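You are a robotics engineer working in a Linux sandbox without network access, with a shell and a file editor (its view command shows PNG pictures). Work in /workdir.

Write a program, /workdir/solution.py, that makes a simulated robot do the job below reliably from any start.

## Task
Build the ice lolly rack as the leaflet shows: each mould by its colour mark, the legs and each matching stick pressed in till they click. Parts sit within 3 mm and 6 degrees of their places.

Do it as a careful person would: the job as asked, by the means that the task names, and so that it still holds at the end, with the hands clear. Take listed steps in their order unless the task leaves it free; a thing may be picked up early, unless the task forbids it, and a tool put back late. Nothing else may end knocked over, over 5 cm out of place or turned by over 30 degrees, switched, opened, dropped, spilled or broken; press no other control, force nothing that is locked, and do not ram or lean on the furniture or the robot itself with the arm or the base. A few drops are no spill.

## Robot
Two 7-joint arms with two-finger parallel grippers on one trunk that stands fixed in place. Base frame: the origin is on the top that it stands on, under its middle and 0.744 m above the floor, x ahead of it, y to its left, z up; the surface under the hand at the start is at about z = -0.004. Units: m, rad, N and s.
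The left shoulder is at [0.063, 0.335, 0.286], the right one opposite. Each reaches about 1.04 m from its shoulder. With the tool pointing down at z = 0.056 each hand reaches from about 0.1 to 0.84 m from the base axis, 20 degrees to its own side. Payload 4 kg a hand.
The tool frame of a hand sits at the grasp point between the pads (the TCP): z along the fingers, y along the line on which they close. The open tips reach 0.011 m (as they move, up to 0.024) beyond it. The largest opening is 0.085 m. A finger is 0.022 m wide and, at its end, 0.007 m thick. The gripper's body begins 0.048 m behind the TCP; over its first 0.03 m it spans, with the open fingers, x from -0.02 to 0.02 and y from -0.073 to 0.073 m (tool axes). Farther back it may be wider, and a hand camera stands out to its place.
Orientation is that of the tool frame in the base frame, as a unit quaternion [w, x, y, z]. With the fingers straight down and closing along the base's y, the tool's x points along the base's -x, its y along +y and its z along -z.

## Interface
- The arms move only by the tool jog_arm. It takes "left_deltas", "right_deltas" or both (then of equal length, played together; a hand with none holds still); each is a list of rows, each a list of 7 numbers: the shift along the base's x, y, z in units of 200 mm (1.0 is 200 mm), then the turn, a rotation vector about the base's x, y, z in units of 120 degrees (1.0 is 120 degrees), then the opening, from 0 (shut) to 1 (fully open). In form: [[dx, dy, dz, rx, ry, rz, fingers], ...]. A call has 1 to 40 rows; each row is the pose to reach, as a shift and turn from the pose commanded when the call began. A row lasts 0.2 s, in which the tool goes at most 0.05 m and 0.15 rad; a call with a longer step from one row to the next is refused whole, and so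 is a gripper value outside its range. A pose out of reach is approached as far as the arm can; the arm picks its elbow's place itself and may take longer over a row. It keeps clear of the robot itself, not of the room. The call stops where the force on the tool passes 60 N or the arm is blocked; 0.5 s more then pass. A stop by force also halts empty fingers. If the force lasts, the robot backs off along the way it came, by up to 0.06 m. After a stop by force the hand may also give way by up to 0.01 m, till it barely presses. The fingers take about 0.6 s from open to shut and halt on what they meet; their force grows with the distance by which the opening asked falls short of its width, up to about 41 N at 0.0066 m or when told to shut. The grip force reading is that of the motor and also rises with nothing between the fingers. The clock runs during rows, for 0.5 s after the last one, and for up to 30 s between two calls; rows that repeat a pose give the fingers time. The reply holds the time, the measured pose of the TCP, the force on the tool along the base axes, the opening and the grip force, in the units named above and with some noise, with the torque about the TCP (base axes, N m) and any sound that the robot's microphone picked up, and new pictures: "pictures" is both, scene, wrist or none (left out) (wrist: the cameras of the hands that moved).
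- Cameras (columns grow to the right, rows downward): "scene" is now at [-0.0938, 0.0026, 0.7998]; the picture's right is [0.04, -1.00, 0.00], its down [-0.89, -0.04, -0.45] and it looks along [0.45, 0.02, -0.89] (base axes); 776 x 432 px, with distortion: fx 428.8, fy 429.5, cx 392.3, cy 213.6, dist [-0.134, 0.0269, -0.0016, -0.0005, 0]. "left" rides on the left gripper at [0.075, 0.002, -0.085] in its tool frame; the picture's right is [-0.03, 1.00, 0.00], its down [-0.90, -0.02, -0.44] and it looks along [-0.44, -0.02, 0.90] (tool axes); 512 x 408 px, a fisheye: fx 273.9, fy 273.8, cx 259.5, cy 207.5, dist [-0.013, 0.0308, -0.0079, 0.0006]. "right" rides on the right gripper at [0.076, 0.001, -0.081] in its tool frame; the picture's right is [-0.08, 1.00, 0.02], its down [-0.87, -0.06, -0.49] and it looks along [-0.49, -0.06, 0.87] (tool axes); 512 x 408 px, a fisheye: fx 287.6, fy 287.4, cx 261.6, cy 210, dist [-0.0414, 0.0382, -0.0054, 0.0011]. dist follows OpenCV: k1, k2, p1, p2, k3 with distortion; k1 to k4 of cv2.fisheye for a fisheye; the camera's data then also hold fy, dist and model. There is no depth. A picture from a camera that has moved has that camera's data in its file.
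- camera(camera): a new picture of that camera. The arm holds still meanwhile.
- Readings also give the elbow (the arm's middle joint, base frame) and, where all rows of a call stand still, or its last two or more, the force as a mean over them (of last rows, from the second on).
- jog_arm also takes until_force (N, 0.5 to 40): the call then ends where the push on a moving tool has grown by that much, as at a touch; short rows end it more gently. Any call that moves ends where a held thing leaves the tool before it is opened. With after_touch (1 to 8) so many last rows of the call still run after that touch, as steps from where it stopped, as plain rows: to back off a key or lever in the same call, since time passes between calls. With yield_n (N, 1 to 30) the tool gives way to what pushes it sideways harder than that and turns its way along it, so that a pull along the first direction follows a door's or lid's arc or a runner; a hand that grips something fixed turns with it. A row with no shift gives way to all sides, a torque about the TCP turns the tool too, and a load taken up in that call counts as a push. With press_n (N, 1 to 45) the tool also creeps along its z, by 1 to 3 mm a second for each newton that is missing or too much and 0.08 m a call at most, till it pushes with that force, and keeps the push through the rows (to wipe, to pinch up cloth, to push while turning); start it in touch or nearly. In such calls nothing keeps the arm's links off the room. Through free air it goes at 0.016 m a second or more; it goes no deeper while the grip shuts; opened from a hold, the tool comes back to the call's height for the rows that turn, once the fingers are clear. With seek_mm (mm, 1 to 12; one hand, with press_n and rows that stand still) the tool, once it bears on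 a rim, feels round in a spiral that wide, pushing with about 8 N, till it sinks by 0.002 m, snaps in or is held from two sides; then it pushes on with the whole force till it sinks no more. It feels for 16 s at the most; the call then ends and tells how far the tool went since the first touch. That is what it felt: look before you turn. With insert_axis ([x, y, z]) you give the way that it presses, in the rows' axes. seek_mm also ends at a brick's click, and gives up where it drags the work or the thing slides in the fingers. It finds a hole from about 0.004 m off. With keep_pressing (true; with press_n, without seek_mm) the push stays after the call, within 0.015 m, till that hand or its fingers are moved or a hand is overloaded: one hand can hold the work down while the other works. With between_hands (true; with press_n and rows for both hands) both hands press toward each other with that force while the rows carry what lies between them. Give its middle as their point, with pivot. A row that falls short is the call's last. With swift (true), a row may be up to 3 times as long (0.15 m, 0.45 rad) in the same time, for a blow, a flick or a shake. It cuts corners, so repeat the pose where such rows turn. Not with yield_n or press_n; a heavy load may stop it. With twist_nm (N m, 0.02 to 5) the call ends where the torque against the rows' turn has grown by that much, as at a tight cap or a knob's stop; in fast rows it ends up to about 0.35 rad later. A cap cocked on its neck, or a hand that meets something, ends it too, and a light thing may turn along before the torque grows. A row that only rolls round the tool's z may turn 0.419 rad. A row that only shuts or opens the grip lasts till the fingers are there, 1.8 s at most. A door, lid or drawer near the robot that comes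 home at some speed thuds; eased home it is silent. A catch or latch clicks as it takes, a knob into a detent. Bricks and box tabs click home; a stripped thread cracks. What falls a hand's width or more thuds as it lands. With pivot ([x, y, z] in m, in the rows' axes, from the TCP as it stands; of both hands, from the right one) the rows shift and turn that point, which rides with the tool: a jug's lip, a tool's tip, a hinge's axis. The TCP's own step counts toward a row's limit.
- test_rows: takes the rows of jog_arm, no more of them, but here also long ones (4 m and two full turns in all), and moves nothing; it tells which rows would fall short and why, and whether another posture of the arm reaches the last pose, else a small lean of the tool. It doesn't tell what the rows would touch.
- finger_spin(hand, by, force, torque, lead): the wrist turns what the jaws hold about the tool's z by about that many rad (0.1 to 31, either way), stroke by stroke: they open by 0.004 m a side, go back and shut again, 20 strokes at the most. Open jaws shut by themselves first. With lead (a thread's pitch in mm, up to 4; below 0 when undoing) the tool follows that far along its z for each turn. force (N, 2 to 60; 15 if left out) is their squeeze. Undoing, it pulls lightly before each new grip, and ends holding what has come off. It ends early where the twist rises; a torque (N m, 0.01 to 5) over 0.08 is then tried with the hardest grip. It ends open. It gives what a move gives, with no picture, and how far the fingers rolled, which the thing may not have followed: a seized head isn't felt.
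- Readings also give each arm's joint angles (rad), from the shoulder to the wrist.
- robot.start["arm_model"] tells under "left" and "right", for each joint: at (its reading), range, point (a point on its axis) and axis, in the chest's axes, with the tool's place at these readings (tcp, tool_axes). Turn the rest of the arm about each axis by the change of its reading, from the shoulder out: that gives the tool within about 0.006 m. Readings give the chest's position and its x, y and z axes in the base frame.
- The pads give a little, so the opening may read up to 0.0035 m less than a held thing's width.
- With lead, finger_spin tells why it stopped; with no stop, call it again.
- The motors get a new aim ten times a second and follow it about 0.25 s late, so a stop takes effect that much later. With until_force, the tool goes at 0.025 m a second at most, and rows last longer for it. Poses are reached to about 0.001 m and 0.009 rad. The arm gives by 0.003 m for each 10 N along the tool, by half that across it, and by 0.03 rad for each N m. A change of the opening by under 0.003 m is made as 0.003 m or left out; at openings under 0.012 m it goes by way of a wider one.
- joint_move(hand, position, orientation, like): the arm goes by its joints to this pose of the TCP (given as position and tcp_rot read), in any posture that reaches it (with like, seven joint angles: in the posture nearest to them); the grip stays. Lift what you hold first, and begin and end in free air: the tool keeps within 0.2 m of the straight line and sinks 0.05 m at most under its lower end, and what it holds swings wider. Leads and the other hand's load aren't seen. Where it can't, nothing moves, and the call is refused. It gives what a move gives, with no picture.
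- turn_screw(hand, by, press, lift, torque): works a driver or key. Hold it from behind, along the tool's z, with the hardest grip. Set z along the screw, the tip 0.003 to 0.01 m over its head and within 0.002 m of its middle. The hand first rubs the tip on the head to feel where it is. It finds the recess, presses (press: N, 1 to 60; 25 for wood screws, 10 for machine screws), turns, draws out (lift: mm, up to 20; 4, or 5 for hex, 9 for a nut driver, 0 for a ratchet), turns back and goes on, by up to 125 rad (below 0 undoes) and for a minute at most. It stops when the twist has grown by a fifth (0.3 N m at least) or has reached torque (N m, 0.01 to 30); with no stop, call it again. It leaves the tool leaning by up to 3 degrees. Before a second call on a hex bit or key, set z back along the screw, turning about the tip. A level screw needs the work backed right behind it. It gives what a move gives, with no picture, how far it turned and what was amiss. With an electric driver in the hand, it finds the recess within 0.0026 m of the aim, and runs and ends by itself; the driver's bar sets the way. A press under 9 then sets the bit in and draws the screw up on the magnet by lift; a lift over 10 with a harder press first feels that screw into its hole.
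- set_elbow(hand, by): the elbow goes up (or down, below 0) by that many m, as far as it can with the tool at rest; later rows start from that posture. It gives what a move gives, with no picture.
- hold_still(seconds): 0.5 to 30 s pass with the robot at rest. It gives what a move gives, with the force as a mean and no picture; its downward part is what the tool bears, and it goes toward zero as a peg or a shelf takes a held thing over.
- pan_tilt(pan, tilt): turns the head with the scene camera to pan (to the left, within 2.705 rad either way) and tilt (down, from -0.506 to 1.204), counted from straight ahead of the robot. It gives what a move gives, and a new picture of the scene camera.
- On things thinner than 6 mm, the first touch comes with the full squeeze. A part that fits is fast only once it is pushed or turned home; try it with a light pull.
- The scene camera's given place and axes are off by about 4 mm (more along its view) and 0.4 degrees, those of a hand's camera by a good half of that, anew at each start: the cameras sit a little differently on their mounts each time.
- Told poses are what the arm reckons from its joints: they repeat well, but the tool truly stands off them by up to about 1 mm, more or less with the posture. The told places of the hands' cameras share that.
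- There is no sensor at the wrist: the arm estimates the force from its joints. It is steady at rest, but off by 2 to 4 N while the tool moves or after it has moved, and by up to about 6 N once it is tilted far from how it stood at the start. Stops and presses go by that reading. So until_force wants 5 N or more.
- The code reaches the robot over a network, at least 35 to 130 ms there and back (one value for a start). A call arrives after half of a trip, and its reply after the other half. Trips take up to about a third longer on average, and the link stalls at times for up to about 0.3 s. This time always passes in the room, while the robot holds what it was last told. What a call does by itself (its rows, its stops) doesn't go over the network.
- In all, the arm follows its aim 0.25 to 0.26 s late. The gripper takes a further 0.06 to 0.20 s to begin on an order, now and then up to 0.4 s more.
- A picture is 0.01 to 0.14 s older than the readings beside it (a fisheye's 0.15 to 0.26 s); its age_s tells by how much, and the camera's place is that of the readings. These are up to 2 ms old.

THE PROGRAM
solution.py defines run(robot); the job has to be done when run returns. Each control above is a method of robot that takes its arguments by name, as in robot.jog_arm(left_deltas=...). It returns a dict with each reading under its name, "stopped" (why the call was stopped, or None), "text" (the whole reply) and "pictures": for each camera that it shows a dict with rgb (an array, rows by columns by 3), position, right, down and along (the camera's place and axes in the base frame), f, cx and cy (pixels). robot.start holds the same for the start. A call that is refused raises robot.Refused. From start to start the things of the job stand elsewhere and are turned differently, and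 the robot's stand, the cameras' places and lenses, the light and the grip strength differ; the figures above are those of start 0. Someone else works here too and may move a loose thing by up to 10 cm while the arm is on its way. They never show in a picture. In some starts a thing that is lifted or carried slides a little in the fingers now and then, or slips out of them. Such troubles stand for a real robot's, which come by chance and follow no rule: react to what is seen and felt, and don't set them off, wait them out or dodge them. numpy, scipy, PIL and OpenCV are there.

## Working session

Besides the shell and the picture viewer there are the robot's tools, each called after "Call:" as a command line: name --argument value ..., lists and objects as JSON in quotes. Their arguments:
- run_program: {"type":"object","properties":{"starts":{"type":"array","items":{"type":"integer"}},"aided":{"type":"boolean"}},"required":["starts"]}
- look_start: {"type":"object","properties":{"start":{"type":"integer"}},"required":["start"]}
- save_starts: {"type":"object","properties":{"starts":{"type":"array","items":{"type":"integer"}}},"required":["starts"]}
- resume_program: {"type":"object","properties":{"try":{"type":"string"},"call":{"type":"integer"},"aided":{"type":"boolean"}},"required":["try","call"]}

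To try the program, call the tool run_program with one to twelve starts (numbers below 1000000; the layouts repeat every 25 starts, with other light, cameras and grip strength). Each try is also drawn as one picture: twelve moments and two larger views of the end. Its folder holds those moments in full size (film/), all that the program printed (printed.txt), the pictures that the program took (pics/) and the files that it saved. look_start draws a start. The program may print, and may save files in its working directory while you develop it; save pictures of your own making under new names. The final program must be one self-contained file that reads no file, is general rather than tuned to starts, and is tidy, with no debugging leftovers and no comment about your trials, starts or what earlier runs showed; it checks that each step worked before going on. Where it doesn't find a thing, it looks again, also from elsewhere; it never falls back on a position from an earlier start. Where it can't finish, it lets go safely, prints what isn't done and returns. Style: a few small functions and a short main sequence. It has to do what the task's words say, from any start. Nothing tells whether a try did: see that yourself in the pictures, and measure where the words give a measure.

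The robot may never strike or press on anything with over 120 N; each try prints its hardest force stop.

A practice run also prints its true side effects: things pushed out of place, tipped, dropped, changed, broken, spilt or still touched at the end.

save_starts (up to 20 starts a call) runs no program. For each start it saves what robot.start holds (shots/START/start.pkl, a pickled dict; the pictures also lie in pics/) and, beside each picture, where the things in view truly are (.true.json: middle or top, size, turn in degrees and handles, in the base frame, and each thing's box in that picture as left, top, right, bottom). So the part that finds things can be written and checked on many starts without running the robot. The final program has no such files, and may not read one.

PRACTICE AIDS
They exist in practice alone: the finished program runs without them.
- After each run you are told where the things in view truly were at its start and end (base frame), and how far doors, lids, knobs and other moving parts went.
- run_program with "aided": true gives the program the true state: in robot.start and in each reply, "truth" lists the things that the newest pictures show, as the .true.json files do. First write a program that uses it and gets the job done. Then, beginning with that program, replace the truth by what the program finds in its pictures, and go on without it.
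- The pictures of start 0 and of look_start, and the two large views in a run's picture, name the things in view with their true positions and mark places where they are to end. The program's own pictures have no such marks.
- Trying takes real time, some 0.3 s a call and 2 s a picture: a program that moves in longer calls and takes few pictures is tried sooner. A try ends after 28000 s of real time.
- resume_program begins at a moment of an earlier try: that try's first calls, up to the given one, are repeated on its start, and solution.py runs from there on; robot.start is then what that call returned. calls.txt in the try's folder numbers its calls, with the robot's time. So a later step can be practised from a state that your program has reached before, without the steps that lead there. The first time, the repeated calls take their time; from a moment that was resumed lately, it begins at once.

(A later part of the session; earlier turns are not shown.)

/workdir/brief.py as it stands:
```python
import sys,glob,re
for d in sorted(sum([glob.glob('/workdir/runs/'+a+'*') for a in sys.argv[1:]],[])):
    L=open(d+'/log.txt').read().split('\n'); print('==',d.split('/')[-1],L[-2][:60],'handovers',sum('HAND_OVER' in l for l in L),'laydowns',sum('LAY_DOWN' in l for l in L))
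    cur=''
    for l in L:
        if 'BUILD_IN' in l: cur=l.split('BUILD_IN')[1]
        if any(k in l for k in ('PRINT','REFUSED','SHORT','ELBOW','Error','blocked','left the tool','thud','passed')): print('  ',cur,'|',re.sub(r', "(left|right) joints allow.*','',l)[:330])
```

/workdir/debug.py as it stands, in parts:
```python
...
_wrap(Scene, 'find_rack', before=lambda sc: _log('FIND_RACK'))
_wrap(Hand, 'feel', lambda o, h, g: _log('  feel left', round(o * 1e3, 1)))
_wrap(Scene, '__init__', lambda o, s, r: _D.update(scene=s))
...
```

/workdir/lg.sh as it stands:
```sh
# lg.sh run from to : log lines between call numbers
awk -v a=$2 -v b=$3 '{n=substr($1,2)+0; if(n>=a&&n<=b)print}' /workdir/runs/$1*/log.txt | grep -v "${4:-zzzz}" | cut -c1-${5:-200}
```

Call:
run_program --starts '[219,220,224,202,203,204,205,209,210,211,212,213]' --aided true

```text
start 219: the program ran to its end; ended at 534 s after 305 calls; force stops 0; side effects: none; picture: runs/026_start219/film.png
truly, at the start (base frame, m): rack plate middle [0.201, -0.083, 0.022], turned 58.0 degrees; red mould middle [0.402, -0.086, 0.051], turned 77.0 degrees; orange mould middle [0.397, -0.214, 0.051], turned 88.0 degrees; yellow mould middle [0.481, -0.217, 0.051], turned 78.0 degrees; green mould middle [0.478, -0.281, 0.051], turned 88.0 degrees; teal mould middle [0.395, -0.278, 0.051], turned 88.0 degrees; blue mould middle [0.483, -0.153, 0.051], turned -92.0 degrees; purple mould middle [0.4, -0.15, 0.051], turned 88.0 degrees; pink mould middle [0.503, 0.026, 0.045], turned 8.0 degrees; rack leg middle [0.305, 0.504, 0.05], turned 84.0 degrees; rack leg middle [0.303, 0.41, 0.05], turned 13.0 degrees; red stick middle [0.428, 0.472, 0.061], turned 102.0 degrees; orange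 stick middle [0.509, 0.405, 0.061], turned -92.0 degrees; yellow stick middle [0.578, 0.556, 0.012], turned 4.0 degrees; green stick middle [0.426, 0.408, 0.061], turned -111.0 degrees; teal stick middle [0.501, 0.297, 0.061], turned 93.0 degrees
truly, at the end (base frame, m): rack plate middle [0.201, -0.083, 0.022], turned 58.0 degrees; red mould middle [0.402, -0.086, 0.051], turned 77.0 degrees; orange mould middle [0.397, -0.214, 0.051], turned 88.0 degrees; yellow mould middle [0.481, -0.217, 0.051], turned 78.0 degrees; green mould middle [0.478, -0.281, 0.051], turned 88.0 degrees; teal mould middle [0.395, -0.278, 0.051], turned 88.0 degrees; blue mould middle [0.483, -0.153, 0.051], turned -92.0 degrees; purple mould middle [0.4, -0.15, 0.051], turned 88.0 degrees; pink mould middle [0.593, -0.194, 0.045], turned -78.0 degrees; rack leg middle [0.221, 0.685, 0.045], turned 157.0 degrees; rack leg middle [0.484, 0.132, 0.052], turned 178.0 degrees; yellow stick middle [0.578, 0.556, 0.012], turned 4.0 degrees; green stick middle [0.426, 0.408, 0.061], turned -111.0 degrees; teal stick middle [0.501, 0.297, 0.061], turned 93.0 degrees; blue stick middle [0.421, 0.583, 0.061], turned -137.0 degrees; pink stick middle [0.37, 0.327, 0.018], turned 55.0 degrees

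start 220: the program ran to its end; ended at 628 s after 313 calls; force stops 0; side effects: lo plate is still touched; picture: runs/026_start220/film.png
truly, at the start (base frame, m): rack plate middle [0.086, -0.549, 0.028], turned 90.0 degrees; red mould middle [0.404, -0.542, 0.047], turned -117.0 degrees; orange mould middle [0.264, -0.54, 0.052], turned -91.0 degrees; yellow mould middle [0.331, -0.723, 0.047], turned 56.0 degrees; green mould middle [0.324, -0.418, 0.047], turned 87.0 degrees; teal mould middle [0.262, -0.655, 0.052], turned 89.0 degrees; blue mould middle [0.337, -0.599, 0.052], turned 94.0 degrees; purple mould middle [0.263, -0.597, 0.052], turned -91.0 degrees; pink mould middle [0.34, -0.484, 0.052], turned 77.0 degrees; rack leg middle [0.19, 0.099, 0.051], turned 86.0 degrees; rack leg middle [0.196, -0.011, 0.051], turned -15.0 degrees; red stick middle [0.299, 0.0, 0.061], turned 97.0 degrees; orange stick middle [0.305, 0.056, 0.061], turned -88.0 degrees; yellow stick middle [0.45, 0.194, 0.017], turned -86.0 degrees; green stick middle [0.367, -0.065, 0.061], turned -96.0 degrees; teal stick middle [0.449, 0.008, 0.013], turned -2.0 degrees
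truly, at the end (base frame, m): rack plate middle [0.231, -0.257, 0.112], turned -97.0 degrees; red mould middle [0.404, -0.542, 0.047], turned -117.0 degrees; orange mould middle [0.264, -0.54, 0.052], turned -91.0 degrees; yellow mould middle [0.331, -0.723, 0.047], turned 56.0 degrees; green mould middle [0.324, -0.418, 0.047], turned 87.0 degrees; teal mould middle [0.262, -0.655, 0.052], turned 89.0 degrees; blue mould middle [0.337, -0.599, 0.052], turned 94.0 degrees; pink mould middle [0.34, -0.484, 0.052], turned 77.0 degrees; rack leg middle [0.249, -0.143, 0.052], turned 84.0 degrees; rack leg middle [0.226, -0.361, 0.052], turned -96.0 degrees; red stick middle [0.298, 0.005, 0.061], turned 96.0 degrees; orange stick middle [0.305, 0.062, 0.061], turned -88.0 degrees; yellow stick middle [0.45, 0.194, 0.017], turned -86.0 degrees; green stick middle [0.365, -0.061, 0.061], turned -97.0 degrees; teal stick middle [0.448, 0.008, 0.013], turned -3.0 degrees; blue stick middle [0.268, 0.184, 0.017], turned 75.0 degrees
CRASH

start 224: the program ran to its end; ended at 418 s after 208 calls; force stops 0; side effects: lo plate is still touched; picture: runs/026_start224/film.png
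truly, at the start (base frame, m): rack plate middle [0.184, -0.536, 0.026], turned -138.0 degrees; red mould middle [0.542, -0.504, 0.048], turned 101.0 degrees; orange mould middle [0.392, -0.546, 0.053], turned 91.0 degrees; yellow mould middle [0.541, -0.685, 0.048], turned -87.0 degrees; green mould middle [0.39, -0.419, 0.053], turned 85.0 degrees; teal mould middle [0.445, -0.685, 0.048], turned -110.0 degrees; blue mould middle [0.474, -0.545, 0.053], turned 91.0 degrees; purple mould middle [0.391, -0.483, 0.053], turned -86.0 degrees; pink mould middle [0.473, -0.418, 0.053], turned 91.0 degrees; rack leg middle [0.266, 0.146, 0.053], turned 172.0 degrees; rack leg middle [0.266, 0.032, 0.053], turned 82.0 degrees; red stick middle [0.392, 0.058, 0.064], turned 89.0 degrees; orange stick middle [0.484, -0.099, 0.015], turned -144.0 degrees; yellow stick middle [0.478, 0.183, 0.064], turned -97.0 degrees; green stick middle [0.396, 0.185, 0.064], turned -80.0 degrees; teal stick middle [0.475, 0.056, 0.064], turned 79.0 degrees
truly, at the end (base frame, m): rack plate middle [0.34, -0.224, 0.108], turned -89.0 degrees; red mould middle [0.542, -0.504, 0.048], turned 101.0 degrees; orange mould middle [0.392, -0.546, 0.053], turned 91.0 degrees; yellow mould middle [0.541, -0.685, 0.048], turned -87.0 degrees; green mould middle [0.39, -0.419, 0.053], turned 85.0 degrees; teal mould middle [0.445, -0.685, 0.048], turned -110.0 degrees; blue mould middle [0.474, -0.545, 0.053], turned 91.0 degrees; purple mould middle [0.391, -0.483, 0.053], turned -86.0 degrees; pink mould middle [0.473, -0.418, 0.053], turned 91.0 degrees; rack leg middle [0.339, -0.103, 0.054], turned -89.0 degrees; rack leg middle [0.342, -0.345, 0.054], turned 91.0 degrees; red stick middle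 [0.392, 0.058, 0.064], turned 89.0 degrees; orange stick middle [0.484, -0.099, 0.015], turned -144.0 degrees; yellow stick middle [0.478, 0.183, 0.064], turned -97.0 degrees; green stick middle [0.396, 0.185, 0.064], turned -80.0 degrees; teal stick middle [0.475, 0.056, 0.064], turned 79.0 degrees
CRASH

start 202: the program ran to its end; ended at 401 s after 192 calls; force stops 0; side effects: lo plate is still touched; picture: runs/026_start202/film.png
truly, at the start (base frame, m): rack plate middle [0.234, -0.516, 0.019], turned -114.0 degrees; red mould middle [0.405, -0.468, 0.043], turned 89.0 degrees; orange mould middle [0.474, -0.408, 0.043], turned 89.0 degrees; yellow mould middle [0.493, -0.589, 0.038], turned 22.0 degrees; green mould middle [0.409, -0.524, 0.043], turned 83.0 degrees; teal mould middle [0.398, -0.357, 0.043], turned 94.0 degrees; blue mould middle [0.567, -0.441, 0.038], turned 73.0 degrees; purple mould middle [0.47, -0.352, 0.043], turned -86.0 degrees; pink mould middle [0.402, -0.412, 0.043], turned -82.0 degrees; rack leg middle [0.298, 0.194, 0.043], turned 91.0 degrees; rack leg middle [0.308, 0.125, 0.043], turned -178.0 degrees; red stick middle [0.475, 0.075, 0.052], turned -108.0 degrees; orange stick middle [0.402, 0.13, 0.052], turned -101.0 degrees; yellow stick middle [0.433, 0.327, 0.009], turned -21.0 degrees; green stick middle [0.403, 0.074, 0.052], turned -85.0 degrees; teal stick middle [0.402, 0.185, 0.052], turned -83.0 degrees
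truly, at the end (base frame, m): rack plate middle [0.359, -0.138, 0.102], turned -89.0 degrees; red mould middle [0.405, -0.468, 0.043], turned 89.0 degrees; orange mould middle [0.474, -0.408, 0.043], turned 89.0 degrees; yellow mould middle [0.493, -0.589, 0.038], turned 22.0 degrees; green mould middle [0.409, -0.524, 0.043], turned 83.0 degrees; teal mould middle [0.398, -0.357, 0.043], turned 94.0 degrees; blue mould middle [0.567, -0.441, 0.038], turned 73.0 degrees; purple mould middle [0.47, -0.352, 0.043], turned -86.0 degrees; pink mould middle [0.402, -0.412, 0.043], turned -82.0 degrees; rack leg middle [0.357, -0.03, 0.044], turned 91.0 degrees; rack leg middle [0.36, -0.243, 0.044], turned -89.0 degrees; red stick middle [0.475, 0.075, 0.052], turned -108.0 degrees; orange stick middle [0.402, 0.13, 0.052], turned -101.0 degrees; yellow stick middle [0.433, 0.327, 0.009], turned -21.0 degrees; green stick middle [0.403, 0.074, 0.052], turned -85.0 degrees; teal stick middle [0.402, 0.185, 0.052], turned -83.0 degrees
CRASH

start 203: the program ran to its end; ended at 411 s after 200 calls; force stops 0; side effects: lo plate is still touched; picture: runs/026_start203/film.png
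truly, at the start (base frame, m): rack plate middle [0.188, -0.076, 0.024], turned -74.0 degrees; red mould middle [0.37, -0.145, 0.05], turned -86.0 degrees; orange mould middle [0.376, -0.086, 0.05], turned 94.0 degrees; yellow mould middle [0.448, -0.344, 0.045], turned 23.0 degrees; green mould middle [0.448, -0.153, 0.05], turned 96.0 degrees; teal mould middle [0.354, -0.325, 0.045], turned -95.0 degrees; blue mould middle [0.453, -0.093, 0.05], turned 85.0 degrees; purple mould middle [0.365, -0.205, 0.05], turned -83.0 degrees; pink mould middle [0.442, -0.212, 0.05], turned 75.0 degrees; rack leg middle [0.329, 0.462, 0.05], turned 92.0 degrees; rack leg middle [0.311, 0.397, 0.05], turned -94.0 degrees; red stick middle [0.423, 0.399, 0.06], turned -82.0 degrees; orange stick middle [0.452, 0.297, 0.06], turned -66.0 degrees; yellow stick middle [0.481, 0.597, 0.014], turned 136.0 degrees; green stick middle [0.427, 0.458, 0.06], turned -100.0 degrees; teal stick middle [0.5, 0.394, 0.06], turned -76.0 degrees
truly, at the end (base frame, m): rack plate middle [0.374, 0.135, 0.102], turned -88.0 degrees; red mould middle [0.37, -0.145, 0.05], turned -86.0 degrees; orange mould middle [0.376, -0.086, 0.05], turned 94.0 degrees; green mould middle [0.448, -0.153, 0.05], turned 96.0 degrees; teal mould middle [0.354, -0.325, 0.045], turned -95.0 degrees; blue mould middle [0.453, -0.093, 0.05], turned 85.0 degrees; purple mould middle [0.365, -0.205, 0.05], turned -83.0 degrees; pink mould middle [0.442, -0.212, 0.05], turned 75.0 degrees; rack leg middle [0.37, 0.249, 0.051], turned 92.0 degrees; rack leg middle [0.378, 0.021, 0.051], turned -88.0 degrees; red stick middle [0.423, 0.399, 0.06], turned -82.0 degrees; orange stick middle [0.452, 0.297, 0.06],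 turned -66.0 degrees; yellow stick middle [0.481, 0.597, 0.014], turned 136.0 degrees; green stick middle [0.427, 0.458, 0.06], turned -100.0 degrees; teal stick middle [0.5, 0.394, 0.06], turned -76.0 degrees; blue stick middle [0.397, 0.584, 0.014], turned 64.0 degrees
CRASH

start 204: the program ran to its end; ended at 571 s after 283 calls; force stops 0; side effects: lo plate is still touched; picture: runs/026_start204/film.png
truly, at the start (base frame, m): rack plate middle [0.292, -0.517, 0.024], turned 37.0 degrees; red mould middle [0.303, -0.251, 0.049], turned 169.0 degrees; orange mould middle [0.359, -0.333, 0.049], turned -177.0 degrees; yellow mould middle [0.483, -0.51, 0.044], turned -20.0 degrees; green mould middle [0.237, -0.326, 0.049], turned 176.0 degrees; teal mould middle [0.242, -0.247, 0.049], turned 4.0 degrees; blue mould middle [0.491, -0.397, 0.044], turned -169.0 degrees; purple mould middle [0.298, -0.329, 0.049], turned 176.0 degrees; pink mould middle [0.335, -0.445, 0.049], turned -159.0 degrees; rack leg middle [0.269, 0.293, 0.049], turned 83.0 degrees; rack leg middle [0.269, 0.22, 0.049], turned 5.0 degrees; red stick middle [0.454, 0.29, 0.059], turned -110.0 degrees; orange stick middle [0.445, 0.063, 0.012], turned 7.0 degrees; yellow stick middle [0.458, 0.35, 0.059], turned 103.0 degrees; green stick middle [0.376, 0.294, 0.059], turned -74.0 degrees; teal stick middle [0.451, 0.229, 0.059], turned 106.0 degrees
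truly, at the end (base frame, m): rack plate middle [0.313, -0.051, 0.102], turned -93.0 degrees; red mould middle [0.303, -0.251, 0.049], turned 169.0 degrees; orange mould middle [0.359, -0.333, 0.049], turned -177.0 degrees; yellow mould middle [0.483, -0.51, 0.044], turned -20.0 degrees; green mould middle [0.237, -0.326, 0.049], turned 176.0 degrees; teal mould middle [0.242, -0.247, 0.049], turned 4.0 degrees; blue mould middle [0.491, -0.397, 0.044], turned -169.0 degrees; purple mould middle [0.298, -0.329, 0.049], turned 176.0 degrees; pink mould middle [0.163, 0.05, 0.044], turned 57.0 degrees; rack leg middle [0.32, 0.065, 0.05], turned 87.0 degrees; rack leg middle [0.306, -0.167, 0.05], turned 87.0 degrees; red stick middle [0.454, 0.29, 0.059], turned -110.0 degrees; orange stick middle [0.305, 0.491, 0.012], turned 31.0 degrees; yellow stick middle [0.458, 0.35, 0.059], turned 103.0 degrees; green stick middle [0.376, 0.294, 0.059], turned -74.0 degrees; teal stick middle [0.451, 0.229, 0.059], turned 106.0 degrees
CRASH

start 205: the program ran to its end; ended at 469 s after 225 calls; force stops 0; side effects: lo plate is still touched; picture: runs/026_start205/film.png
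truly, at the start (base frame, m): rack plate middle [0.192, -0.5, 0.023], turned -90.0 degrees; red mould middle [0.375, -0.578, 0.05], turned -108.0 degrees; orange mould middle [0.459, -0.586, 0.05], turned -95.0 degrees; yellow mould middle [0.381, -0.514, 0.05], turned -95.0 degrees; green mould middle [0.393, -0.386, 0.05], turned -86.0 degrees; teal mould middle [0.47, -0.458, 0.05], turned 85.0 degrees; blue mould middle [0.464, -0.522, 0.05], turned -106.0 degrees; purple mould middle [0.387, -0.45, 0.05], turned 85.0 degrees; pink mould middle [0.481, -0.211, 0.045], turned -42.0 degrees; rack leg middle [0.305, 0.17, 0.05], turned -159.0 degrees; rack leg middle [0.295, 0.105, 0.05], turned 87.0 degrees; red stick middle [0.419, 0.174, 0.061], turned 78.0 degrees; orange stick middle [0.467, -0.044, 0.01], turned -161.0 degrees; yellow stick middle [0.506, 0.234, 0.061], turned 87.0 degrees; green stick middle [0.415, 0.11, 0.061], turned 67.0 degrees; teal stick middle [0.499, 0.105, 0.061], turned 103.0 degrees
truly, at the end (base frame, m): rack plate middle [0.345, -0.165, 0.118], turned -93.0 degrees; red mould middle [0.375, -0.578, 0.05], turned -108.0 degrees; orange mould middle [0.459, -0.586, 0.05], turned -95.0 degrees; yellow mould middle [0.381, -0.514, 0.05], turned -95.0 degrees; green mould middle [0.393, -0.386, 0.05], turned -86.0 degrees; teal mould middle [0.47, -0.458, 0.05], turned 85.0 degrees; blue mould middle [0.464, -0.522, 0.05], turned -106.0 degrees; purple mould middle [0.387, -0.45, 0.05], turned 85.0 degrees; pink mould middle [0.481, -0.211, 0.045], turned -42.0 degrees; rack leg middle [0.353, -0.037, 0.051], turned -93.0 degrees; rack leg middle [0.34, -0.282, 0.051], turned 87.0 degrees; red stick middle [0.419, 0.174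, 0.061], turned 78.0 degrees; orange stick middle [0.524, 0.371, 0.011], turned -84.0 degrees; yellow stick middle [0.506, 0.234, 0.061], turned 87.0 degrees; green stick middle [0.415, 0.11, 0.061], turned 67.0 degrees; teal stick middle [0.499, 0.105, 0.061], turned 103.0 degrees
CRASH

start 209: the program ran to its end; ended at 615 s after 292 calls; force stops 0; side effects: lo plate is still touched; picture: runs/026_start209/film.png
truly, at the start (base frame, m): rack plate middle [0.179, -0.053, 0.023], turned 106.0 degrees; red mould middle [0.406, -0.133, 0.054], turned 95.0 degrees; orange mould middle [0.488, -0.127, 0.054], turned 90.0 degrees; yellow mould middle [0.401, -0.071, 0.054], turned -85.0 degrees; green mould middle [0.498, -0.252, 0.054], turned -85.0 degrees; teal mould middle [0.419, -0.343, 0.049], turned -102.0 degrees; blue mould middle [0.411, -0.196, 0.054], turned -85.0 degrees; purple mould middle [0.482, -0.064, 0.054], turned -98.0 degrees; pink mould middle [0.493, -0.189, 0.054], turned 95.0 degrees; rack leg middle [0.216, 0.434, 0.054], turned 92.0 degrees; rack leg middle [0.234, 0.387, 0.054], turned 94.0 degrees; red stick middle [0.355, 0.392, 0.065], turned 90.0 degrees; orange stick middle [0.428, 0.254, 0.018], turned -130.0 degrees; yellow stick middle [0.511, 0.673, 0.016], turned 152.0 degrees; green stick middle [0.35, 0.454, 0.065], turned 95.0 degrees; teal stick middle [0.436, 0.398, 0.065], turned -102.0 degrees
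truly, at the end (base frame, m): rack plate middle [0.325, 0.114, 0.109], turned -85.0 degrees; red mould middle [0.406, -0.133, 0.054], turned 95.0 degrees; orange mould middle [0.488, -0.127, 0.054], turned 90.0 degrees; yellow mould middle [0.401, -0.071, 0.054], turned -85.0 degrees; green mould middle [0.498, -0.252, 0.054], turned -85.0 degrees; teal mould middle [0.419, -0.343, 0.049], turned -102.0 degrees; blue mould middle [0.411, -0.196, 0.054], turned -85.0 degrees; purple mould middle [0.482, -0.064, 0.054], turned -98.0 degrees; pink mould middle [0.493, -0.189, 0.054], turned 95.0 degrees; rack leg middle [0.315, 0.234, 0.055], turned 95.0 degrees; rack leg middle [0.335, -0.005, 0.055], turned 94.0 degrees; red stick middle [0.355, 0.392, 0.065], turned 90.0 degrees; green stick middle [0.35, 0.454, 0.065], turned 95.0 degrees; teal stick middle [0.436, 0.398, 0.065], turned -102.0 degrees; pink stick middle [0.474, 0.051, 0.016], turned -120.0 degrees; lolly rack base middle [0.325, 0.115, 0.007], turned -85.0 degrees
CRASH

start 210: the program ran to its end; ended at 392 s after 198 calls; force stops 0; side effects: lo plate is still touched; picture: runs/026_start210/film.png
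truly, at the start (base frame, m): rack plate middle [0.198, -0.52, 0.019], turned 3.0 degrees; red mould middle [0.489, -0.399, 0.047], turned 105.0 degrees; orange mould middle [0.496, -0.516, 0.047], turned -82.0 degrees; yellow mould middle [0.47, -0.641, 0.042], turned -79.0 degrees; green mould middle [0.413, -0.403, 0.047], turned -76.0 degrees; teal mould middle [0.422, -0.579, 0.047], turned 90.0 degrees; blue mould middle [0.492, -0.458, 0.047], turned -89.0 degrees; purple mould middle [0.416, -0.462, 0.047], turned 101.0 degrees; pink mould middle [0.419, -0.521, 0.047], turned 93.0 degrees; rack leg middle [0.275, 0.164, 0.046], turned 12.0 degrees; rack leg middle [0.301, 0.073, 0.046], turned 169.0 degrees; red stick middle [0.478, 0.027, 0.057], turned 93.0 degrees; orange stick middle [0.399, 0.082, 0.057], turned -105.0 degrees; yellow stick middle [0.469, 0.203, 0.057], turned -105.0 degrees; green stick middle [0.472, 0.145, 0.057], turned -106.0 degrees; teal stick middle [0.475, 0.086, 0.057], turned -73.0 degrees
truly, at the end (base frame, m): rack plate middle [0.359, -0.201, 0.109], turned -87.0 degrees; red mould middle [0.489, -0.399, 0.047], turned 105.0 degrees; orange mould middle [0.496, -0.516, 0.047], turned -82.0 degrees; yellow mould middle [0.47, -0.641, 0.042], turned -79.0 degrees; green mould middle [0.413, -0.403, 0.047], turned -76.0 degrees; teal mould middle [0.422, -0.579, 0.047], turned 90.0 degrees; blue mould middle [0.492, -0.458, 0.047], turned -89.0 degrees; purple mould middle [0.416, -0.462, 0.047], turned 101.0 degrees; pink mould middle [0.419, -0.521, 0.047], turned 93.0 degrees; rack leg middle [0.357, -0.084, 0.048], turned 93.0 degrees; rack leg middle [0.368, -0.308, 0.048], turned -87.0 degrees; red stick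 middle [0.478, 0.027, 0.057], turned 93.0 degrees; orange stick middle [0.399, 0.082, 0.057], turned -105.0 degrees; yellow stick middle [0.469, 0.203, 0.057], turned -105.0 degrees; green stick middle [0.472, 0.145, 0.057], turned -106.0 degrees; teal stick middle [0.475, 0.086, 0.057], turned -73.0 degrees
CRASH

start 211: the program ran to its end; ended at 788 s after 405 calls; force stops 0; side effects: none; picture: runs/026_start211/film.png
truly, at the start (base frame, m): rack plate middle [0.185, -0.173, 0.023], turned -93.0 degrees; red mould middle [0.368, -0.077, 0.047], turned -95.0 degrees; orange mould middle [0.357, -0.191, 0.047], turned 85.0 degrees; yellow mould middle [0.442, -0.084, 0.047], turned -95.0 degrees; green mould middle [0.363, -0.134, 0.047], turned 85.0 degrees; teal mould middle [0.357, -0.344, 0.042], turned -117.0 degrees; blue mould middle [0.432, -0.198, 0.047], turned -105.0 degrees; purple mould middle [0.427, -0.255, 0.047], turned -89.0 degrees; pink mould middle [0.437, -0.141, 0.047], turned -95.0 degrees; rack leg middle [0.3, 0.479, 0.046], turned 79.0 degrees; rack leg middle [0.289, 0.417, 0.046], turned -35.0 degrees; red stick middle [0.402, 0.449, 0.057], turned 79.0 degrees; orange stick middle [0.434, 0.287, 0.057], turned 92.0 degrees; yellow stick middle [0.474, 0.677, 0.012], turned 174.0 degrees; green stick middle [0.391, 0.392, 0.057], turned -110.0 degrees; teal stick middle [0.465, 0.378, 0.057], turned -111.0 degrees
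truly, at the end (base frame, m): rack plate middle [0.185, -0.173, 0.023], turned -93.0 degrees; red mould middle [0.368, -0.077, 0.047], turned -95.0 degrees; orange mould middle [0.357, -0.191, 0.047], turned 85.0 degrees; yellow mould middle [0.442, -0.084, 0.047], turned -95.0 degrees; green mould middle [0.363, -0.134, 0.047], turned 85.0 degrees; teal mould middle [0.357, -0.344, 0.042], turned -117.0 degrees; blue mould middle [0.432, -0.198, 0.047], turned -105.0 degrees; purple mould middle [0.427, -0.255, 0.047], turned -89.0 degrees; pink mould middle [0.437, -0.141, 0.047], turned -95.0 degrees; rack leg middle [0.341, 0.275, 0.038], turned 78.0 degrees; rack leg middle [0.32, 0.013, 0.048], turned -94.0 degrees; red stick middle [0.402, 0.449, 0.057], turned 79.0 degrees; orange stick middle [0.434, 0.287, 0.057], turned 92.0 degrees; yellow stick middle [0.474, 0.677, 0.012], turned 174.0 degrees; green stick middle [0.391, 0.392, 0.057], turned -110.0 degrees; teal stick middle [0.465, 0.378, 0.057], turned -111.0 degrees

start 212: the program ran to its end; ended at 389 s after 191 calls; force stops 0; side effects: lo plate is still touched; picture: runs/026_start212/film.png
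truly, at the start (base frame, m): rack plate middle [0.146, -0.166, 0.024], turned 13.0 degrees; red mould middle [0.352, -0.225, 0.05], turned 100.0 degrees; orange mould middle [0.43, -0.211, 0.05], turned -89.0 degrees; yellow mould middle [0.363, -0.285, 0.05], turned -70.0 degrees; green mould middle [0.331, -0.106, 0.05], turned 100.0 degrees; teal mould middle [0.341, -0.166, 0.05], turned -80.0 degrees; blue mould middle [0.441, -0.271, 0.05], turned 100.0 degrees; purple mould middle [0.419, -0.152, 0.05], turned 100.0 degrees; pink mould middle [0.455, 0.012, 0.045], turned 81.0 degrees; rack leg middle [0.231, 0.499, 0.05], turned -176.0 degrees; rack leg middle [0.231, 0.414, 0.05], turned 83.0 degrees; red stick middle [0.344, 0.41, 0.06], turned 94.0 degrees; orange stick middle [0.362, 0.301, 0.061], turned -177.0 degrees; yellow stick middle [0.43, 0.56, 0.06], turned -83.0 degrees; green stick middle [0.352, 0.47, 0.06], turned -97.0 degrees; teal stick middle [0.422, 0.401, 0.06], turned 77.0 degrees
truly, at the end (base frame, m): rack plate middle [0.31, 0.12, 0.11], turned -89.0 degrees; red mould middle [0.352, -0.225, 0.05], turned 100.0 degrees; orange mould middle [0.43, -0.211, 0.05], turned -89.0 degrees; yellow mould middle [0.363, -0.285, 0.05], turned -70.0 degrees; green mould middle [0.331, -0.106, 0.05], turned 100.0 degrees; teal mould middle [0.341, -0.166, 0.05], turned -80.0 degrees; blue mould middle [0.441, -0.271, 0.05], turned 100.0 degrees; purple mould middle [0.419, -0.152, 0.05], turned 100.0 degrees; pink mould middle [0.455, 0.012, 0.045], turned 81.0 degrees; rack leg middle [0.308, 0.236, 0.051], turned 91.0 degrees; rack leg middle [0.313, 0.004, 0.051], turned 91.0 degrees; red stick middle [0.344, 0.41, 0.06], turned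 94.0 degrees; orange stick middle [0.362, 0.301, 0.061], turned -177.0 degrees; yellow stick middle [0.43, 0.56, 0.06], turned -83.0 degrees; green stick middle [0.352, 0.47, 0.06], turned -97.0 degrees; teal stick middle [0.422, 0.401, 0.06], turned 77.0 degrees
CRASH

start 213: the program ran to its end; ended at 524 s after 259 calls; force stops 0; side effects: lo plate is still touched; picture: runs/026_start213/film.png
truly, at the start (base frame, m): rack plate middle [0.05, -0.576, 0.03], turned 149.0 degrees; red mould middle [0.304, -0.648, 0.056], turned -107.0 degrees; orange mould middle [0.227, -0.632, 0.056], turned 78.0 degrees; yellow mould middle [0.402, -0.669, 0.05], turned -7.0 degrees; green mould middle [0.303, -0.402, 0.05], turned -93.0 degrees; teal mould middle [0.317, -0.589, 0.056], turned -102.0 degrees; blue mould middle [0.215, -0.691, 0.056], turned 78.0 degrees; purple mould middle [0.24, -0.573, 0.056], turned 78.0 degrees; pink mould middle [0.385, -0.389, 0.05], turned 117.0 degrees; rack leg middle [0.187, 0.155, 0.055], turned 17.0 degrees; rack leg middle [0.188, 0.084, 0.055], turned 96.0 degrees; red stick middle [0.304, 0.071, 0.066], turned 89.0 degrees; orange stick middle [0.4, -0.035, 0.067], turned 154.0 degrees; yellow stick middle [0.423, 0.214, 0.027], turned -158.0 degrees; green stick middle [0.306, 0.132, 0.066], turned -111.0 degrees; teal stick middle [0.457, 0.106, 0.015], turned 3.0 degrees
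truly, at the end (base frame, m): rack plate middle [0.311, -0.32, 0.118], turned -5.0 degrees; red mould middle [0.304, -0.648, 0.056], turned -107.0 degrees; orange mould middle [0.227, -0.632, 0.056], turned 78.0 degrees; yellow mould middle [0.402, -0.669, 0.05], turned -7.0 degrees; green mould middle [0.46, -0.568, 0.05], turned -147.0 degrees; teal mould middle [0.317, -0.589, 0.056], turned -102.0 degrees; blue mould middle [0.215, -0.691, 0.056], turned 78.0 degrees; purple mould middle [0.24, -0.573, 0.056], turned 78.0 degrees; pink mould middle [0.385, -0.389, 0.05], turned 117.0 degrees; rack leg middle [0.263, -0.123, 0.056], turned 84.0 degrees; rack leg middle [0.24, -0.352, 0.056], turned -96.0 degrees; red stick middle [0.304, 0.071, 0.066], turned 89.0 degrees; orange stick middle [0.4, -0.035, 0.067], turned 154.0 degrees; green stick middle [0.306, 0.132, 0.066], turned -111.0 degrees; teal stick middle [0.457, 0.106, 0.015], turned 3.0 degrees; blue stick middle [0.234, 0.335, 0.019], turned 176.0 degrees
CRASH
```

```bash
cd /workdir; tail -12 runs/026_start202/log.txt | cut -c1-150; python brief.py 026_start219 026_start211 026_start213 026_start209 026_start205 026_start220| grep -v "REFUSED\|SHORT" | cut -c1-140
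```

```text
  File "solution.py", line 1426, in build_in
    (slot_in if part in scene.legs else lower_in)(hand, line_up(scene, hand))
    ~~~~~~~~~~~~~~~~~~~~~~~~~~~~~~~~~~~~~~~~~~~~~^^^^^^^^^^^^^^^^^^^^^^^^^^^^
  File "solution.py", line 1388, in lower_in
    short = hand.feel(raised(tool, -4 * MM), 0.046 if part.clicks else 0.018) - 4 * MM
            ~~~~~~~~~^^^^^^^^^^^^^^^^^^^^^^^^^^^^^^^^^^^^^^^^^^^^^^^^^^^^^^^^
  File "solution.py", line 1549, in new
    if after: after(out, *a, **k)
              ~~~~~^^^^^^^^^^^^^^
TypeError: <lambda>() takes 3 positional arguments but 4 were given

[192 401] END
== 026_start205 [225 469] END handovers 0 laydowns 1
    plate | TypeError: <lambda>() takes 3 positional arguments but 4 were given
== 026_start209 [292 615] END handovers 0 laydowns 2
    plate | TypeError: <lambda>() takes 3 positional arguments but 4 were given
== 026_start211 [405 788] END handovers 0 laydowns 0
    leg | [164 324] PRINT the leg did not go home; trying again
    leg | [201 395] PRINT the fingers missed the leg; trying again
    leg | [235 466]    left {} pos [0.3375, 0.2195, 0.0376] F [0.2, -1.0, -0.7] open 0.0 heard None the held thing left the tool
    leg | [236 468] PRINT the fingers missed the leg; trying again
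    leg | [305 582] PRINT there is no room to take the leg; trying again
    leg | [322 623] PRINT there is no room to take the leg; trying again
    leg | [339 657] PRINT there is no room to take the leg; trying again
    leg | [355 688] PRINT there is no room to take the leg; trying again
    leg | [371 720] PRINT there is no room to take the leg; trying again
    leg | [387 750] PRINT there is no room to take the leg; trying again
    leg | [404 784] PRINT stopped, as there is no room to take the leg; not built in: leg, plate, teal mould, blue mould, purple mould, pink
== 026_start213 [259 524] END handovers 0 laydowns 1
    plate | TypeError: <lambda>() takes 3 positional arguments but 4 were given
== 026_start219 [305 534] END handovers 0 laydowns 2
    leg | [184 370] PRINT the left arm did not get where it should; trying again
    leg | [191 378] PRINT the left arm did not get where it should; trying again
    leg | [199 388] PRINT the left arm did not get where it should; trying again
    leg | [207 398] PRINT the left arm did not get where it should; trying again
    leg | [215 407] PRINT the left arm did not get where it should; trying again
    leg | [223 417] PRINT the left arm did not get where it should; trying again
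    leg | [231 427] PRINT the left arm did not get where it should; trying again
    leg | [239 437] PRINT the left arm did not get where it should; trying again
    leg | [261 465] PRINT the leg does not go in; trying again
    leg | [281 489] PRINT stopped, as the leg does not go in; not built in: leg, plate, teal mould, blue mould, purple mould, pink mould, re
== 026_start220 [313 628] END handovers 0 laydowns 1
    plate | [255 515]    right {} pos [0.0861, -0.5535, 0.1165] F [0.7, -0.3, 0.3] open 0.0 heard None the held thing left the tool
    plate | [255 515] PRINT the plate slipped out of the fingers; trying again
    plate | TypeError: <lambda>() takes 3 positional arguments but 4 were given
```

```bash
cd /workdir && sed -i "s/_wrap(Hand, 'feel', lambda o, h, g:/_wrap(Hand, 'feel', lambda o, *a:/" debug.py; X='REFUSED\|until_force.: 8\|joint_move\|  view\|grip .* \(mould\|stick\)'; sh lg.sh 026_start211 135 202 "$X" 175 | uniq; echo; sh lg.sh 026_start219 170 186 "$X" 260;  sh lg.sh 026_start219 240 262 "$X" 150 | head -24; echo; sh lg.sh 026_start213 205 259 "$X" 175 | grep -v "^ \|^Trace" | tail -22
```

```text
[136 269]   fit inspect leg sup 0.82 seen 78 moved [-0.4  0.3  1.8] [ 0.   0.  -0.4] err [0.  1.2 2.3] dyaw -0.4 truetilt 0 age 0
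[136 269]   grip leg left (300.0,480.2,80.9 yaw -11.4 tilt 180.0) w 5.8 cost 0.10 crowd 0.00 out [0. 0.] 0 seat at [ -0.  -0. -27.] 0.0s
[140 282]    left {'until_force': 6} pos [0.3006, 0.4802, 0.0809] F [1.1, -1.0, 0.9] open 0.0152 heard None None
[140 282]   feel left 0.6
[141 284]   grasped leg 0.0056 expected 0.0058
[143 287] LINE_UP left
[146 292]   fit line_up base sup 0.48 seen 229 moved [-0.1  5.   0. ] [0.  0.  0.2] err [ 0.   6.8 -2.1] dyaw 0.3 truetilt 0 age 2
[149 298]    left {'until_force': 6} pos [0.3485, 0.2375, 0.1038] F [-0.6, 0.2, 2.2] open 0.0056 heard None TOUCH
[149 298]   feel left 8.9
[150 299]    rub 2.5
[151 300]    rub 2.3
[152 301]    rub 2.6
[153 302]    rub 2.4
[154 303]    rub -0.3
[155 305]    left {'until_force': 6} pos [0.3495, 0.2452, 0.098] F [-0.5, 1.2, 1.7] open 0.0056 heard None None
[155 305]   feel left 0.5
[156 307]    left {'until_force': 12} pos [0.3409, 0.245, 0.0938] F [0.4, 1.4, -0.2] open 0.0056 heard None None
[157 309]    left {'until_force': 12} pos [0.3481, 0.2441, 0.0937] F [0.0, 0.6, 0.2] open 0.0056 heard None None
[158 311]    left {'until_force': 12} pos [0.3371, 0.2456, 0.0882] F [0.1, 0.4, 0.4] open 0.0056 heard None None
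[159 314]    left {'press_n': 18} pos [0.3364, 0.2449, 0.0815] F [-2.9, 1.5, 21.1] open 0.0056 heard None None
[160 317]    left {'press_n': 30} pos [0.3365, 0.2449, 0.0813] F [-4.8, 2.3, 31.3] open 0.0056 heard None None
[161 319]    left {'press_n': 45} pos [0.3366, 0.2448, 0.0813] F [-8.3, 3.3, 45.7] open 0.0056 heard None None
[162 322]    left {'press_n': 1} pos [0.3363, 0.2451, 0.0815] F [-0.9, 0.6, 0.2] open 0.0056 heard None None
[164 324] PRINT the leg did not go home; trying again
[165 326] BUILD_IN leg
[165 326]   grip leg left (330.0,238.3,79.6 yaw -3.7 tilt 170.3) w 5.8 cost 0.23 crowd 0.00 out [0. 0.] 0 seat at [  0.   0. -26.] 0.1s
[174 340]   fit inspect leg sup 0.24 seen 78 moved [ 1.8 -0.9  0. ] [ 0.   0.  -7.1] err [ -5.  -37.9   7.5] dyaw 1.1 truetilt 27 age 0
[189 365]   recognise leg  sup 0.51 seen 78 (263.7,105.7,76.4 yaw 86.2 tilt 0.0) err [-56.3  92.7  -7.6] dyaw 0.2 truetilt 0 age 0 0.2s
[189 365]   grip leg right (263.7,105.7,73.0 yaw 86.2 tilt 180.0) w 5.8 cost 0.16 crowd 0.00 out [0. 0.] 0 seat at [  0.  -0. -27.] 0.0s
[199 392]    right {'until_force': 6} pos [0.264, 0.1061, 0.0732] F [2.4, 0.2, -1.6] open 0.016 heard None None
[199 392]   feel left 0.5
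[201 395] PRINT the fingers missed the leg; trying again
[202 397] BUILD_IN leg
[202 397]   grip leg right (263.2,97.5,75.4 yaw 86.2 tilt 160.5) w 5.8 cost 0.50 crowd 0.00 out [0. 0.] 0 seat at [ -0.  -0. -24.] 0.0s

[170 343]   fit inspect leg sup 0.82 seen 94 moved [-0.4 -0.9 -0.9] [ 0.   0.  -0.2] err [ 0.1 -0.  -0. ] dyaw -0.0 truetilt 0 age 0
[170 343]   grip leg left (305.1,504.0,86.8 yaw -6.0 tilt 180.0) w 6.4 cost 0.15 crowd 0.00 out [0. 0.] 0 seat at [ -0.  -0. -27.] 0.0s
[174 355]    left {'until_force': 6} pos [0.3051, 0.5039, 0.0865] F [-1.0, 0.4, 0.5] open 0.0164 heard None None
[174 355]   feel left 0.3
[175 357]   grasped leg 0.0064 expected 0.0064
[177 360] LINE_UP left
[181 366]   fit line_up base sup 0.72 seen 190 moved [ 0.3 -0.7  0. ] [ 0.   0.  -0.1] err [ 0.3  0.2 -1.4] dyaw -0.4 truetilt 0 age 0
[183 369]    SHORT left want (239.6,125.4,126.4 yaw -92.4 tilt 162.7) got (241.6,123.3,134.2 yaw -91.9 tilt 163.5) [0.763, 0.393, -0.346, 2.107, 0.346, 0.946, 0.262] ["left joints allow a turn about the tool's z of: [3.84, -4.363]"]
[184 370]    SHORT left want (239.6,125.4,126.4 yaw -92.4 tilt 162.7) got (239.4,129.4,131.1 yaw -92.2 tilt 161.5) [0.771, 0.414, -0.342, 2.103, 0.351, 0.969, 0.257] ["left joints allow a turn about the tool's z of: [3.84, -4.363]"]
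[184 370] PRINT the left arm did not get where it should; trying again
[185 371]    SHORT left want (239.4,129.4,300.0 yaw -92.2 tilt 161.5) got (237.2,127.9,287.1 yaw -92.5 tilt 161.9) [0.693, 0.157, -0.394, 1.822, 0.209, 1.463, 0.468] ["left joints allow a turn about the tool's z of: [2.618, -3.491]"]
[186 372] BUILD_IN leg
[186 372] LINE_UP left
[240 438]    SHORT left want (239.9,125.2,300.0 yaw -92.6 tilt 162.8) got (239.2,125.8,294.7 yaw -92.7 tilt 162.4) [1.742, 0.143, 0.813, 1.836, 0.091,
[241 439] BUILD_IN leg
[241 439] LINE_UP left
[245 446]   fit line_up base sup 0.72 seen 191 moved [0.2 0.5 0. ] [ 0.  0. -0.] err [ 0.5  0.6 -1.4] dyaw -0.5 truetilt 0 age 0
[248 450]    left {'until_force': 6} pos [0.24, 0.1254, 0.1287] F [0.2, 0.0, 0.5] open 0.0068 heard None TOUCH
[248 450]   feel left 22.3
[249 451]    rub 2.3
[250 452]    rub 2.5
[251 453]    rub 2.3
[252 455]    rub 2.3
[253 456]    rub 2.2
[254 457]    rub 2.2
[255 458]    rub 1.9
[256 459]    rub 1.8
[257 460]    rub 1.7
[258 462]    rub 1.8
[259 463]    rub 1.7
[260 464]    rub 1.8
[261 465]    rub 1.7
[261 465] PRINT the leg does not go in; trying again
[262 467] BUILD_IN leg
[262 467] LINE_UP left

[209 418]    left {'until_force': 12} pos [0.2721, -0.1236, 0.1071] F [-0.4, -1.4, 0.7] open 0.006 heard None None
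[210 420]    left {'until_force': 12} pos [0.2787, -0.1243, 0.107] F [-3.8, -2.1, -0.2] open 0.006 heard None None
[211 422]    left {'until_force': 12} pos [0.2669, -0.1227, 0.1016] F [-2.8, -0.5, -1.2] open 0.006 heard None None
[212 425]    left {'press_n': 18} pos [0.2664, -0.1233, 0.0945] F [-5.6, 3.0, 17.8] open 0.006 heard snap None
[213 427]    left {'press_n': 1} pos [0.2663, -0.1232, 0.0945] F [-3.2, -2.2, 1.0] open 0.006 heard None None
[216 431] MAKE_ROOM plate
[216 431] BUILD_IN plate
[216 431] FIND_RACK
[231 464]   fit find_rack base sup 0.29 seen 171 moved [-0.6 -4.2  0. ] [0.  0.  0.2] err [-1.5 -3.6  1. ] dyaw 0.4 truetilt 0 age 1
[231 464]   fit find_rack base sup 0.21 seen 175 moved [-5.4 -1.4  0. ] [ 0.   0.  -1.4] err [ 54.6 -83.1   8.3] dyaw -0.3 truetilt 0 age 1
[231 464]   grip plate right (50.3,-576.3,46.1 yaw 149.6 tilt 179.0) w 6.0 cost 0.39 crowd 0.17 out [0. 0.] 0 seat at [ 0. -0.  4.] 0.0s
[243 486]   fit inspect plate sup 0.76 seen 728 moved [-0.7 -0.5  1.7] [ 0.  -0.9 -0.3] err [-0.8 -0.6 -1.3] dyaw 0.3 truetilt 0 age 0
[243 486]   grip plate right (49.1,-576.8,47.7 yaw 149.3 tilt 179.5) w 6.0 cost 0.39 crowd 0.17 out [0. 0.] 0 seat at [0. 0. 4.] 0.0s
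[247 500]    right {'until_force': 6} pos [0.0493, -0.577, 0.0475] F [-0.3, 0.3, 1.8] open 0.0164 heard None None
[247 500]   feel left 0.3
[248 501]   grasped plate 0.006 expected 0.006
[250 505] LINE_UP right
[256 518]   fit line_up plate sup 0.82 seen 393 moved [0.3 0.5 2. ] [-0.  -0.1  0. ] err [-0.   0.8  0.7] dyaw -0.0 truetilt 0 age 0
[256 518]   fit line_up base sup 0.00 seen 0 moved [0. 0. 0.] [0. 0. 0.] err [ 60.  -81.8   8.3] dyaw 1.2 truetilt 0 age 4
[259 524]    right {'until_force': 6} pos [0.3108, -0.3194, 0.1355] F [-2.1, -1.2, 1.5] open 0.006 heard None TOUCH
[259 524] Traceback (most recent call last):
[259 524] END
```

```bash
cd /workdir
grep -B1 "fit line_up base" runs/026_start211/log.txt | cut -c1-100; grep -A8 FIND_RACK runs/026_start213/log.txt | grep view; grep -h "fit line_up base\|find_rack base" runs/02[56]_*/log.txt | grep -v "seen 0" | awk '{print $4,$7,$9,$11,$12,$13,$14}' | tr '\n' ';'
```

```text
[104 217]   view 20 left (292.4,37.6,121.7 yaw -3.8 tilt 179.7)
[104 217]   fit line_up base sup 0.52 seen 292 moved [-0.7  1.4  0. ] [0. 0. 0.] err [ 0.1  1.9 -2.1
--
[146 292]   view 23 left (307.1,256.8,121.7 yaw -3.7 tilt 179.8)
[146 292]   fit line_up base sup 0.48 seen 229 moved [-0.1  5.   0. ] [0.  0.  0.2] err [ 0.   6.8 -
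[188 380]   view 29 right (291.6,-289.2,216.7 yaw -84.2 tilt 179.8)
[193 387]   view 30 right (302.0,-206.4,215.8 yaw 30.0 tilt 179.9)
[198 395]   view 31 right (233.7,-172.5,216.5 yaw 144.7 tilt 179.8)
[221 448]   view 32 right (292.4,-290.9,216.2 yaw -80.7 tilt 179.9)
[226 456]   view 33 right (299.6,-203.7,216.3 yaw 34.1 tilt 179.9)
[231 464]   view 34 right (234.8,-173.9,216.0 yaw 148.7 tilt 179.7)
[238 478]   view 35 right (49.8,-576.1,216.4 yaw -124.6 tilt 180.0)
line_up 0.66 278 [-0. -1.1 0. ];line_up 0.61 160 [0.5 0.7 0. ];find_rack 0.62 139 [0.4 1.1 0. ];line_up 0.69 301 [-0.4 -0.2 0. ];line_up 0.55 215 [-3.1 -1.4 0. ];find_rack 0.52 156 [3.2 1.7 0. ];line_up 0.56 227 [-0.1 0.6 0. ];line_up 0.42 210 [ 0.6 -0.3 0.;find_rack 0.55 114 [0.6 0.2 0. ];line_up 0.89 284 [ 0.2 -2.5 0.;line_up 0.73 215 [ 0.4 -0.1 0.;find_rack 0.51 132 [-1.6 -0.5 0. ];line_up 0.49 138 [-1.4 -1. 0. ];line_up 0.60 205 [ 0.5 -1.2 0.;find_rack 0.47 131 [0.7 1.8 0. ];line_up 0.46 111 [-0.6 1.4 0. ];line_up 0.64 212 [-0.6 -0.9 0. ];find_rack 0.40 129 [ 1.9 -3. 0.;line_up 0.68 207 [-0.1 0.4 0. ];line_up 0.43 194 [ 0.6 -1.5 0.;find_rack 0.58 117 [-0.4 0.8 0. ];line_up 0.67 296 [-0.6 0.4 0. ];line_up 0.43 137 [-0.1 -0.4 0. ];find_rack 0.56 124 [ 0.8 -0.1 0.;line_up 0.79 273 [-0.2 0.3 0. ];line_up 0.73 166 [0. 0.6 0. ];find_rack 0.58 142 [ 0.2 -0.9 0.;line_up 0.61 280 [-0.4 0.3 0. ];line_up 0.43 158 [-0.2 0.2 0. ];find_rack 0.37 184 [ 0.6 -6.4 0.;find_rack 0.42 130 [ 1.7 -1.1 0.;line_up 0.54 150 [-1.4 -0.3 0. ];line_up 0.61 215 [ 0.1 -0.1 0.;find_rack 0.52 130 [0.3 0.4 0. ];line_up 0.69 301 [-0.2 -1.4 0. ];line_up 0.24 140 [0.2 6.1 0. ];find_rack 0.14 273 [ 1.4 -8.8 0.;find_rack 0.20 189 [7.5 0. 0. ];line_up 0.59 284 [-0.1 -1.6 0. ];line_up 0.50 157 [-1.6 -3.7 0. ];find_rack 0.44 142 [1.8 3.4 0. ];line_up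 0.61 254 [-0.4 1.7 0. ];line_up 0.58 169 [-0.8 -2. 0. ];find_rack 0.53 116 [1.6 0.3 0. ];line_up 0.71 306 [-0.3 1.5 0. ];line_up 0.56 193 [ 0.4 -1.1 0.;find_rack 0.56 134 [ 1.1 -0.8 0.;line_up 0.90 274 [-0. 0.7 0. ];line_up 0.59 220 [-0.2 -0.5 0. ];find_rack 0.38 187 [-0.1 -5.8 0. ];find_rack 0.25 133 [0.7 0.6 0. ];line_up 0.67 273 [-0.4 0.4 0. ];line_up 0.58 189 [ 0.2 -0.8 0.;find_rack 0.57 136 [0.4 0.9 0. ];line_up 0.66 259 [-0.7 -1.1 0. ];line_up 0.42 202 [-0.4 0.6 0. ];find_rack 0.38 117 [1.2 0.2 0. ];find_rack 0.26 123 [4.9 0.9 0. ];line_up 0.52 292 [-0.7 1.4 0. ];line_up 0.48 229 [-0.1 5. 0. ];line_up 0.68 297 [-1. -1.1 0. ];line_up 0.48 132 [0.6 0.9 0. ];find_rack 0.60 121 [ 0.7 -0.1 0.;line_up 0.73 302 [-0.4 -0.9 0. ];line_up 0.33 212 [-0.7 -0.3 0. ];find_rack 0.44 206 [-0.2 -1.1 0. ];find_rack 0.29 171 [-0.6 -4.2 0. ];find_rack 0.21 175 [-5.4 -1.4 0. ];line_up 0.82 186 [-0.8 0.5 0. ];line_up 0.72 190 [ 0.3 -0.7 0.;line_up 0.73 195 [-0.1 -0. 0. ];line_up 0.74 191 [0.3 0.5 0. ];line_up 0.75 203 [-0.3 -0.9 0. ];line_up 0.72 195 [-0. 0.5 0. ];line_up 0.74 201 [ 0.1 -0.4 0.;line_up 0.73 199 [-0.1 0.2 0. ];line_up 0.74 195 [ 0. -0.1 0.;line_up 0.72 191 [0.2 0.5 0. ];line_up 0.73 201 [-0.2 -0.5 0. ];line_up 0.63 278 [0.2 0.5 0. ];line_up 0.25 150 [ 4.9 -3.5 0.;find_rack 0.64 207 [ 0.3 -1. 0.;find_rack 0.39 176 [-0.4 -5.5 0. ];find_rack 0.30 113 [-0. 0.1 0. ];find_rack 0.29 113 [ 0.2 -0.3 0.;find_rack 0.28 120 [ 3.5 -0.2 0.;line_up 0.75 280 [-0.4 -0.4 0. ];line_up 0.46 212 [-0.2 -1.1 0. ];find_rack 0.45 131 [0.1 1.5 0. ];
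```

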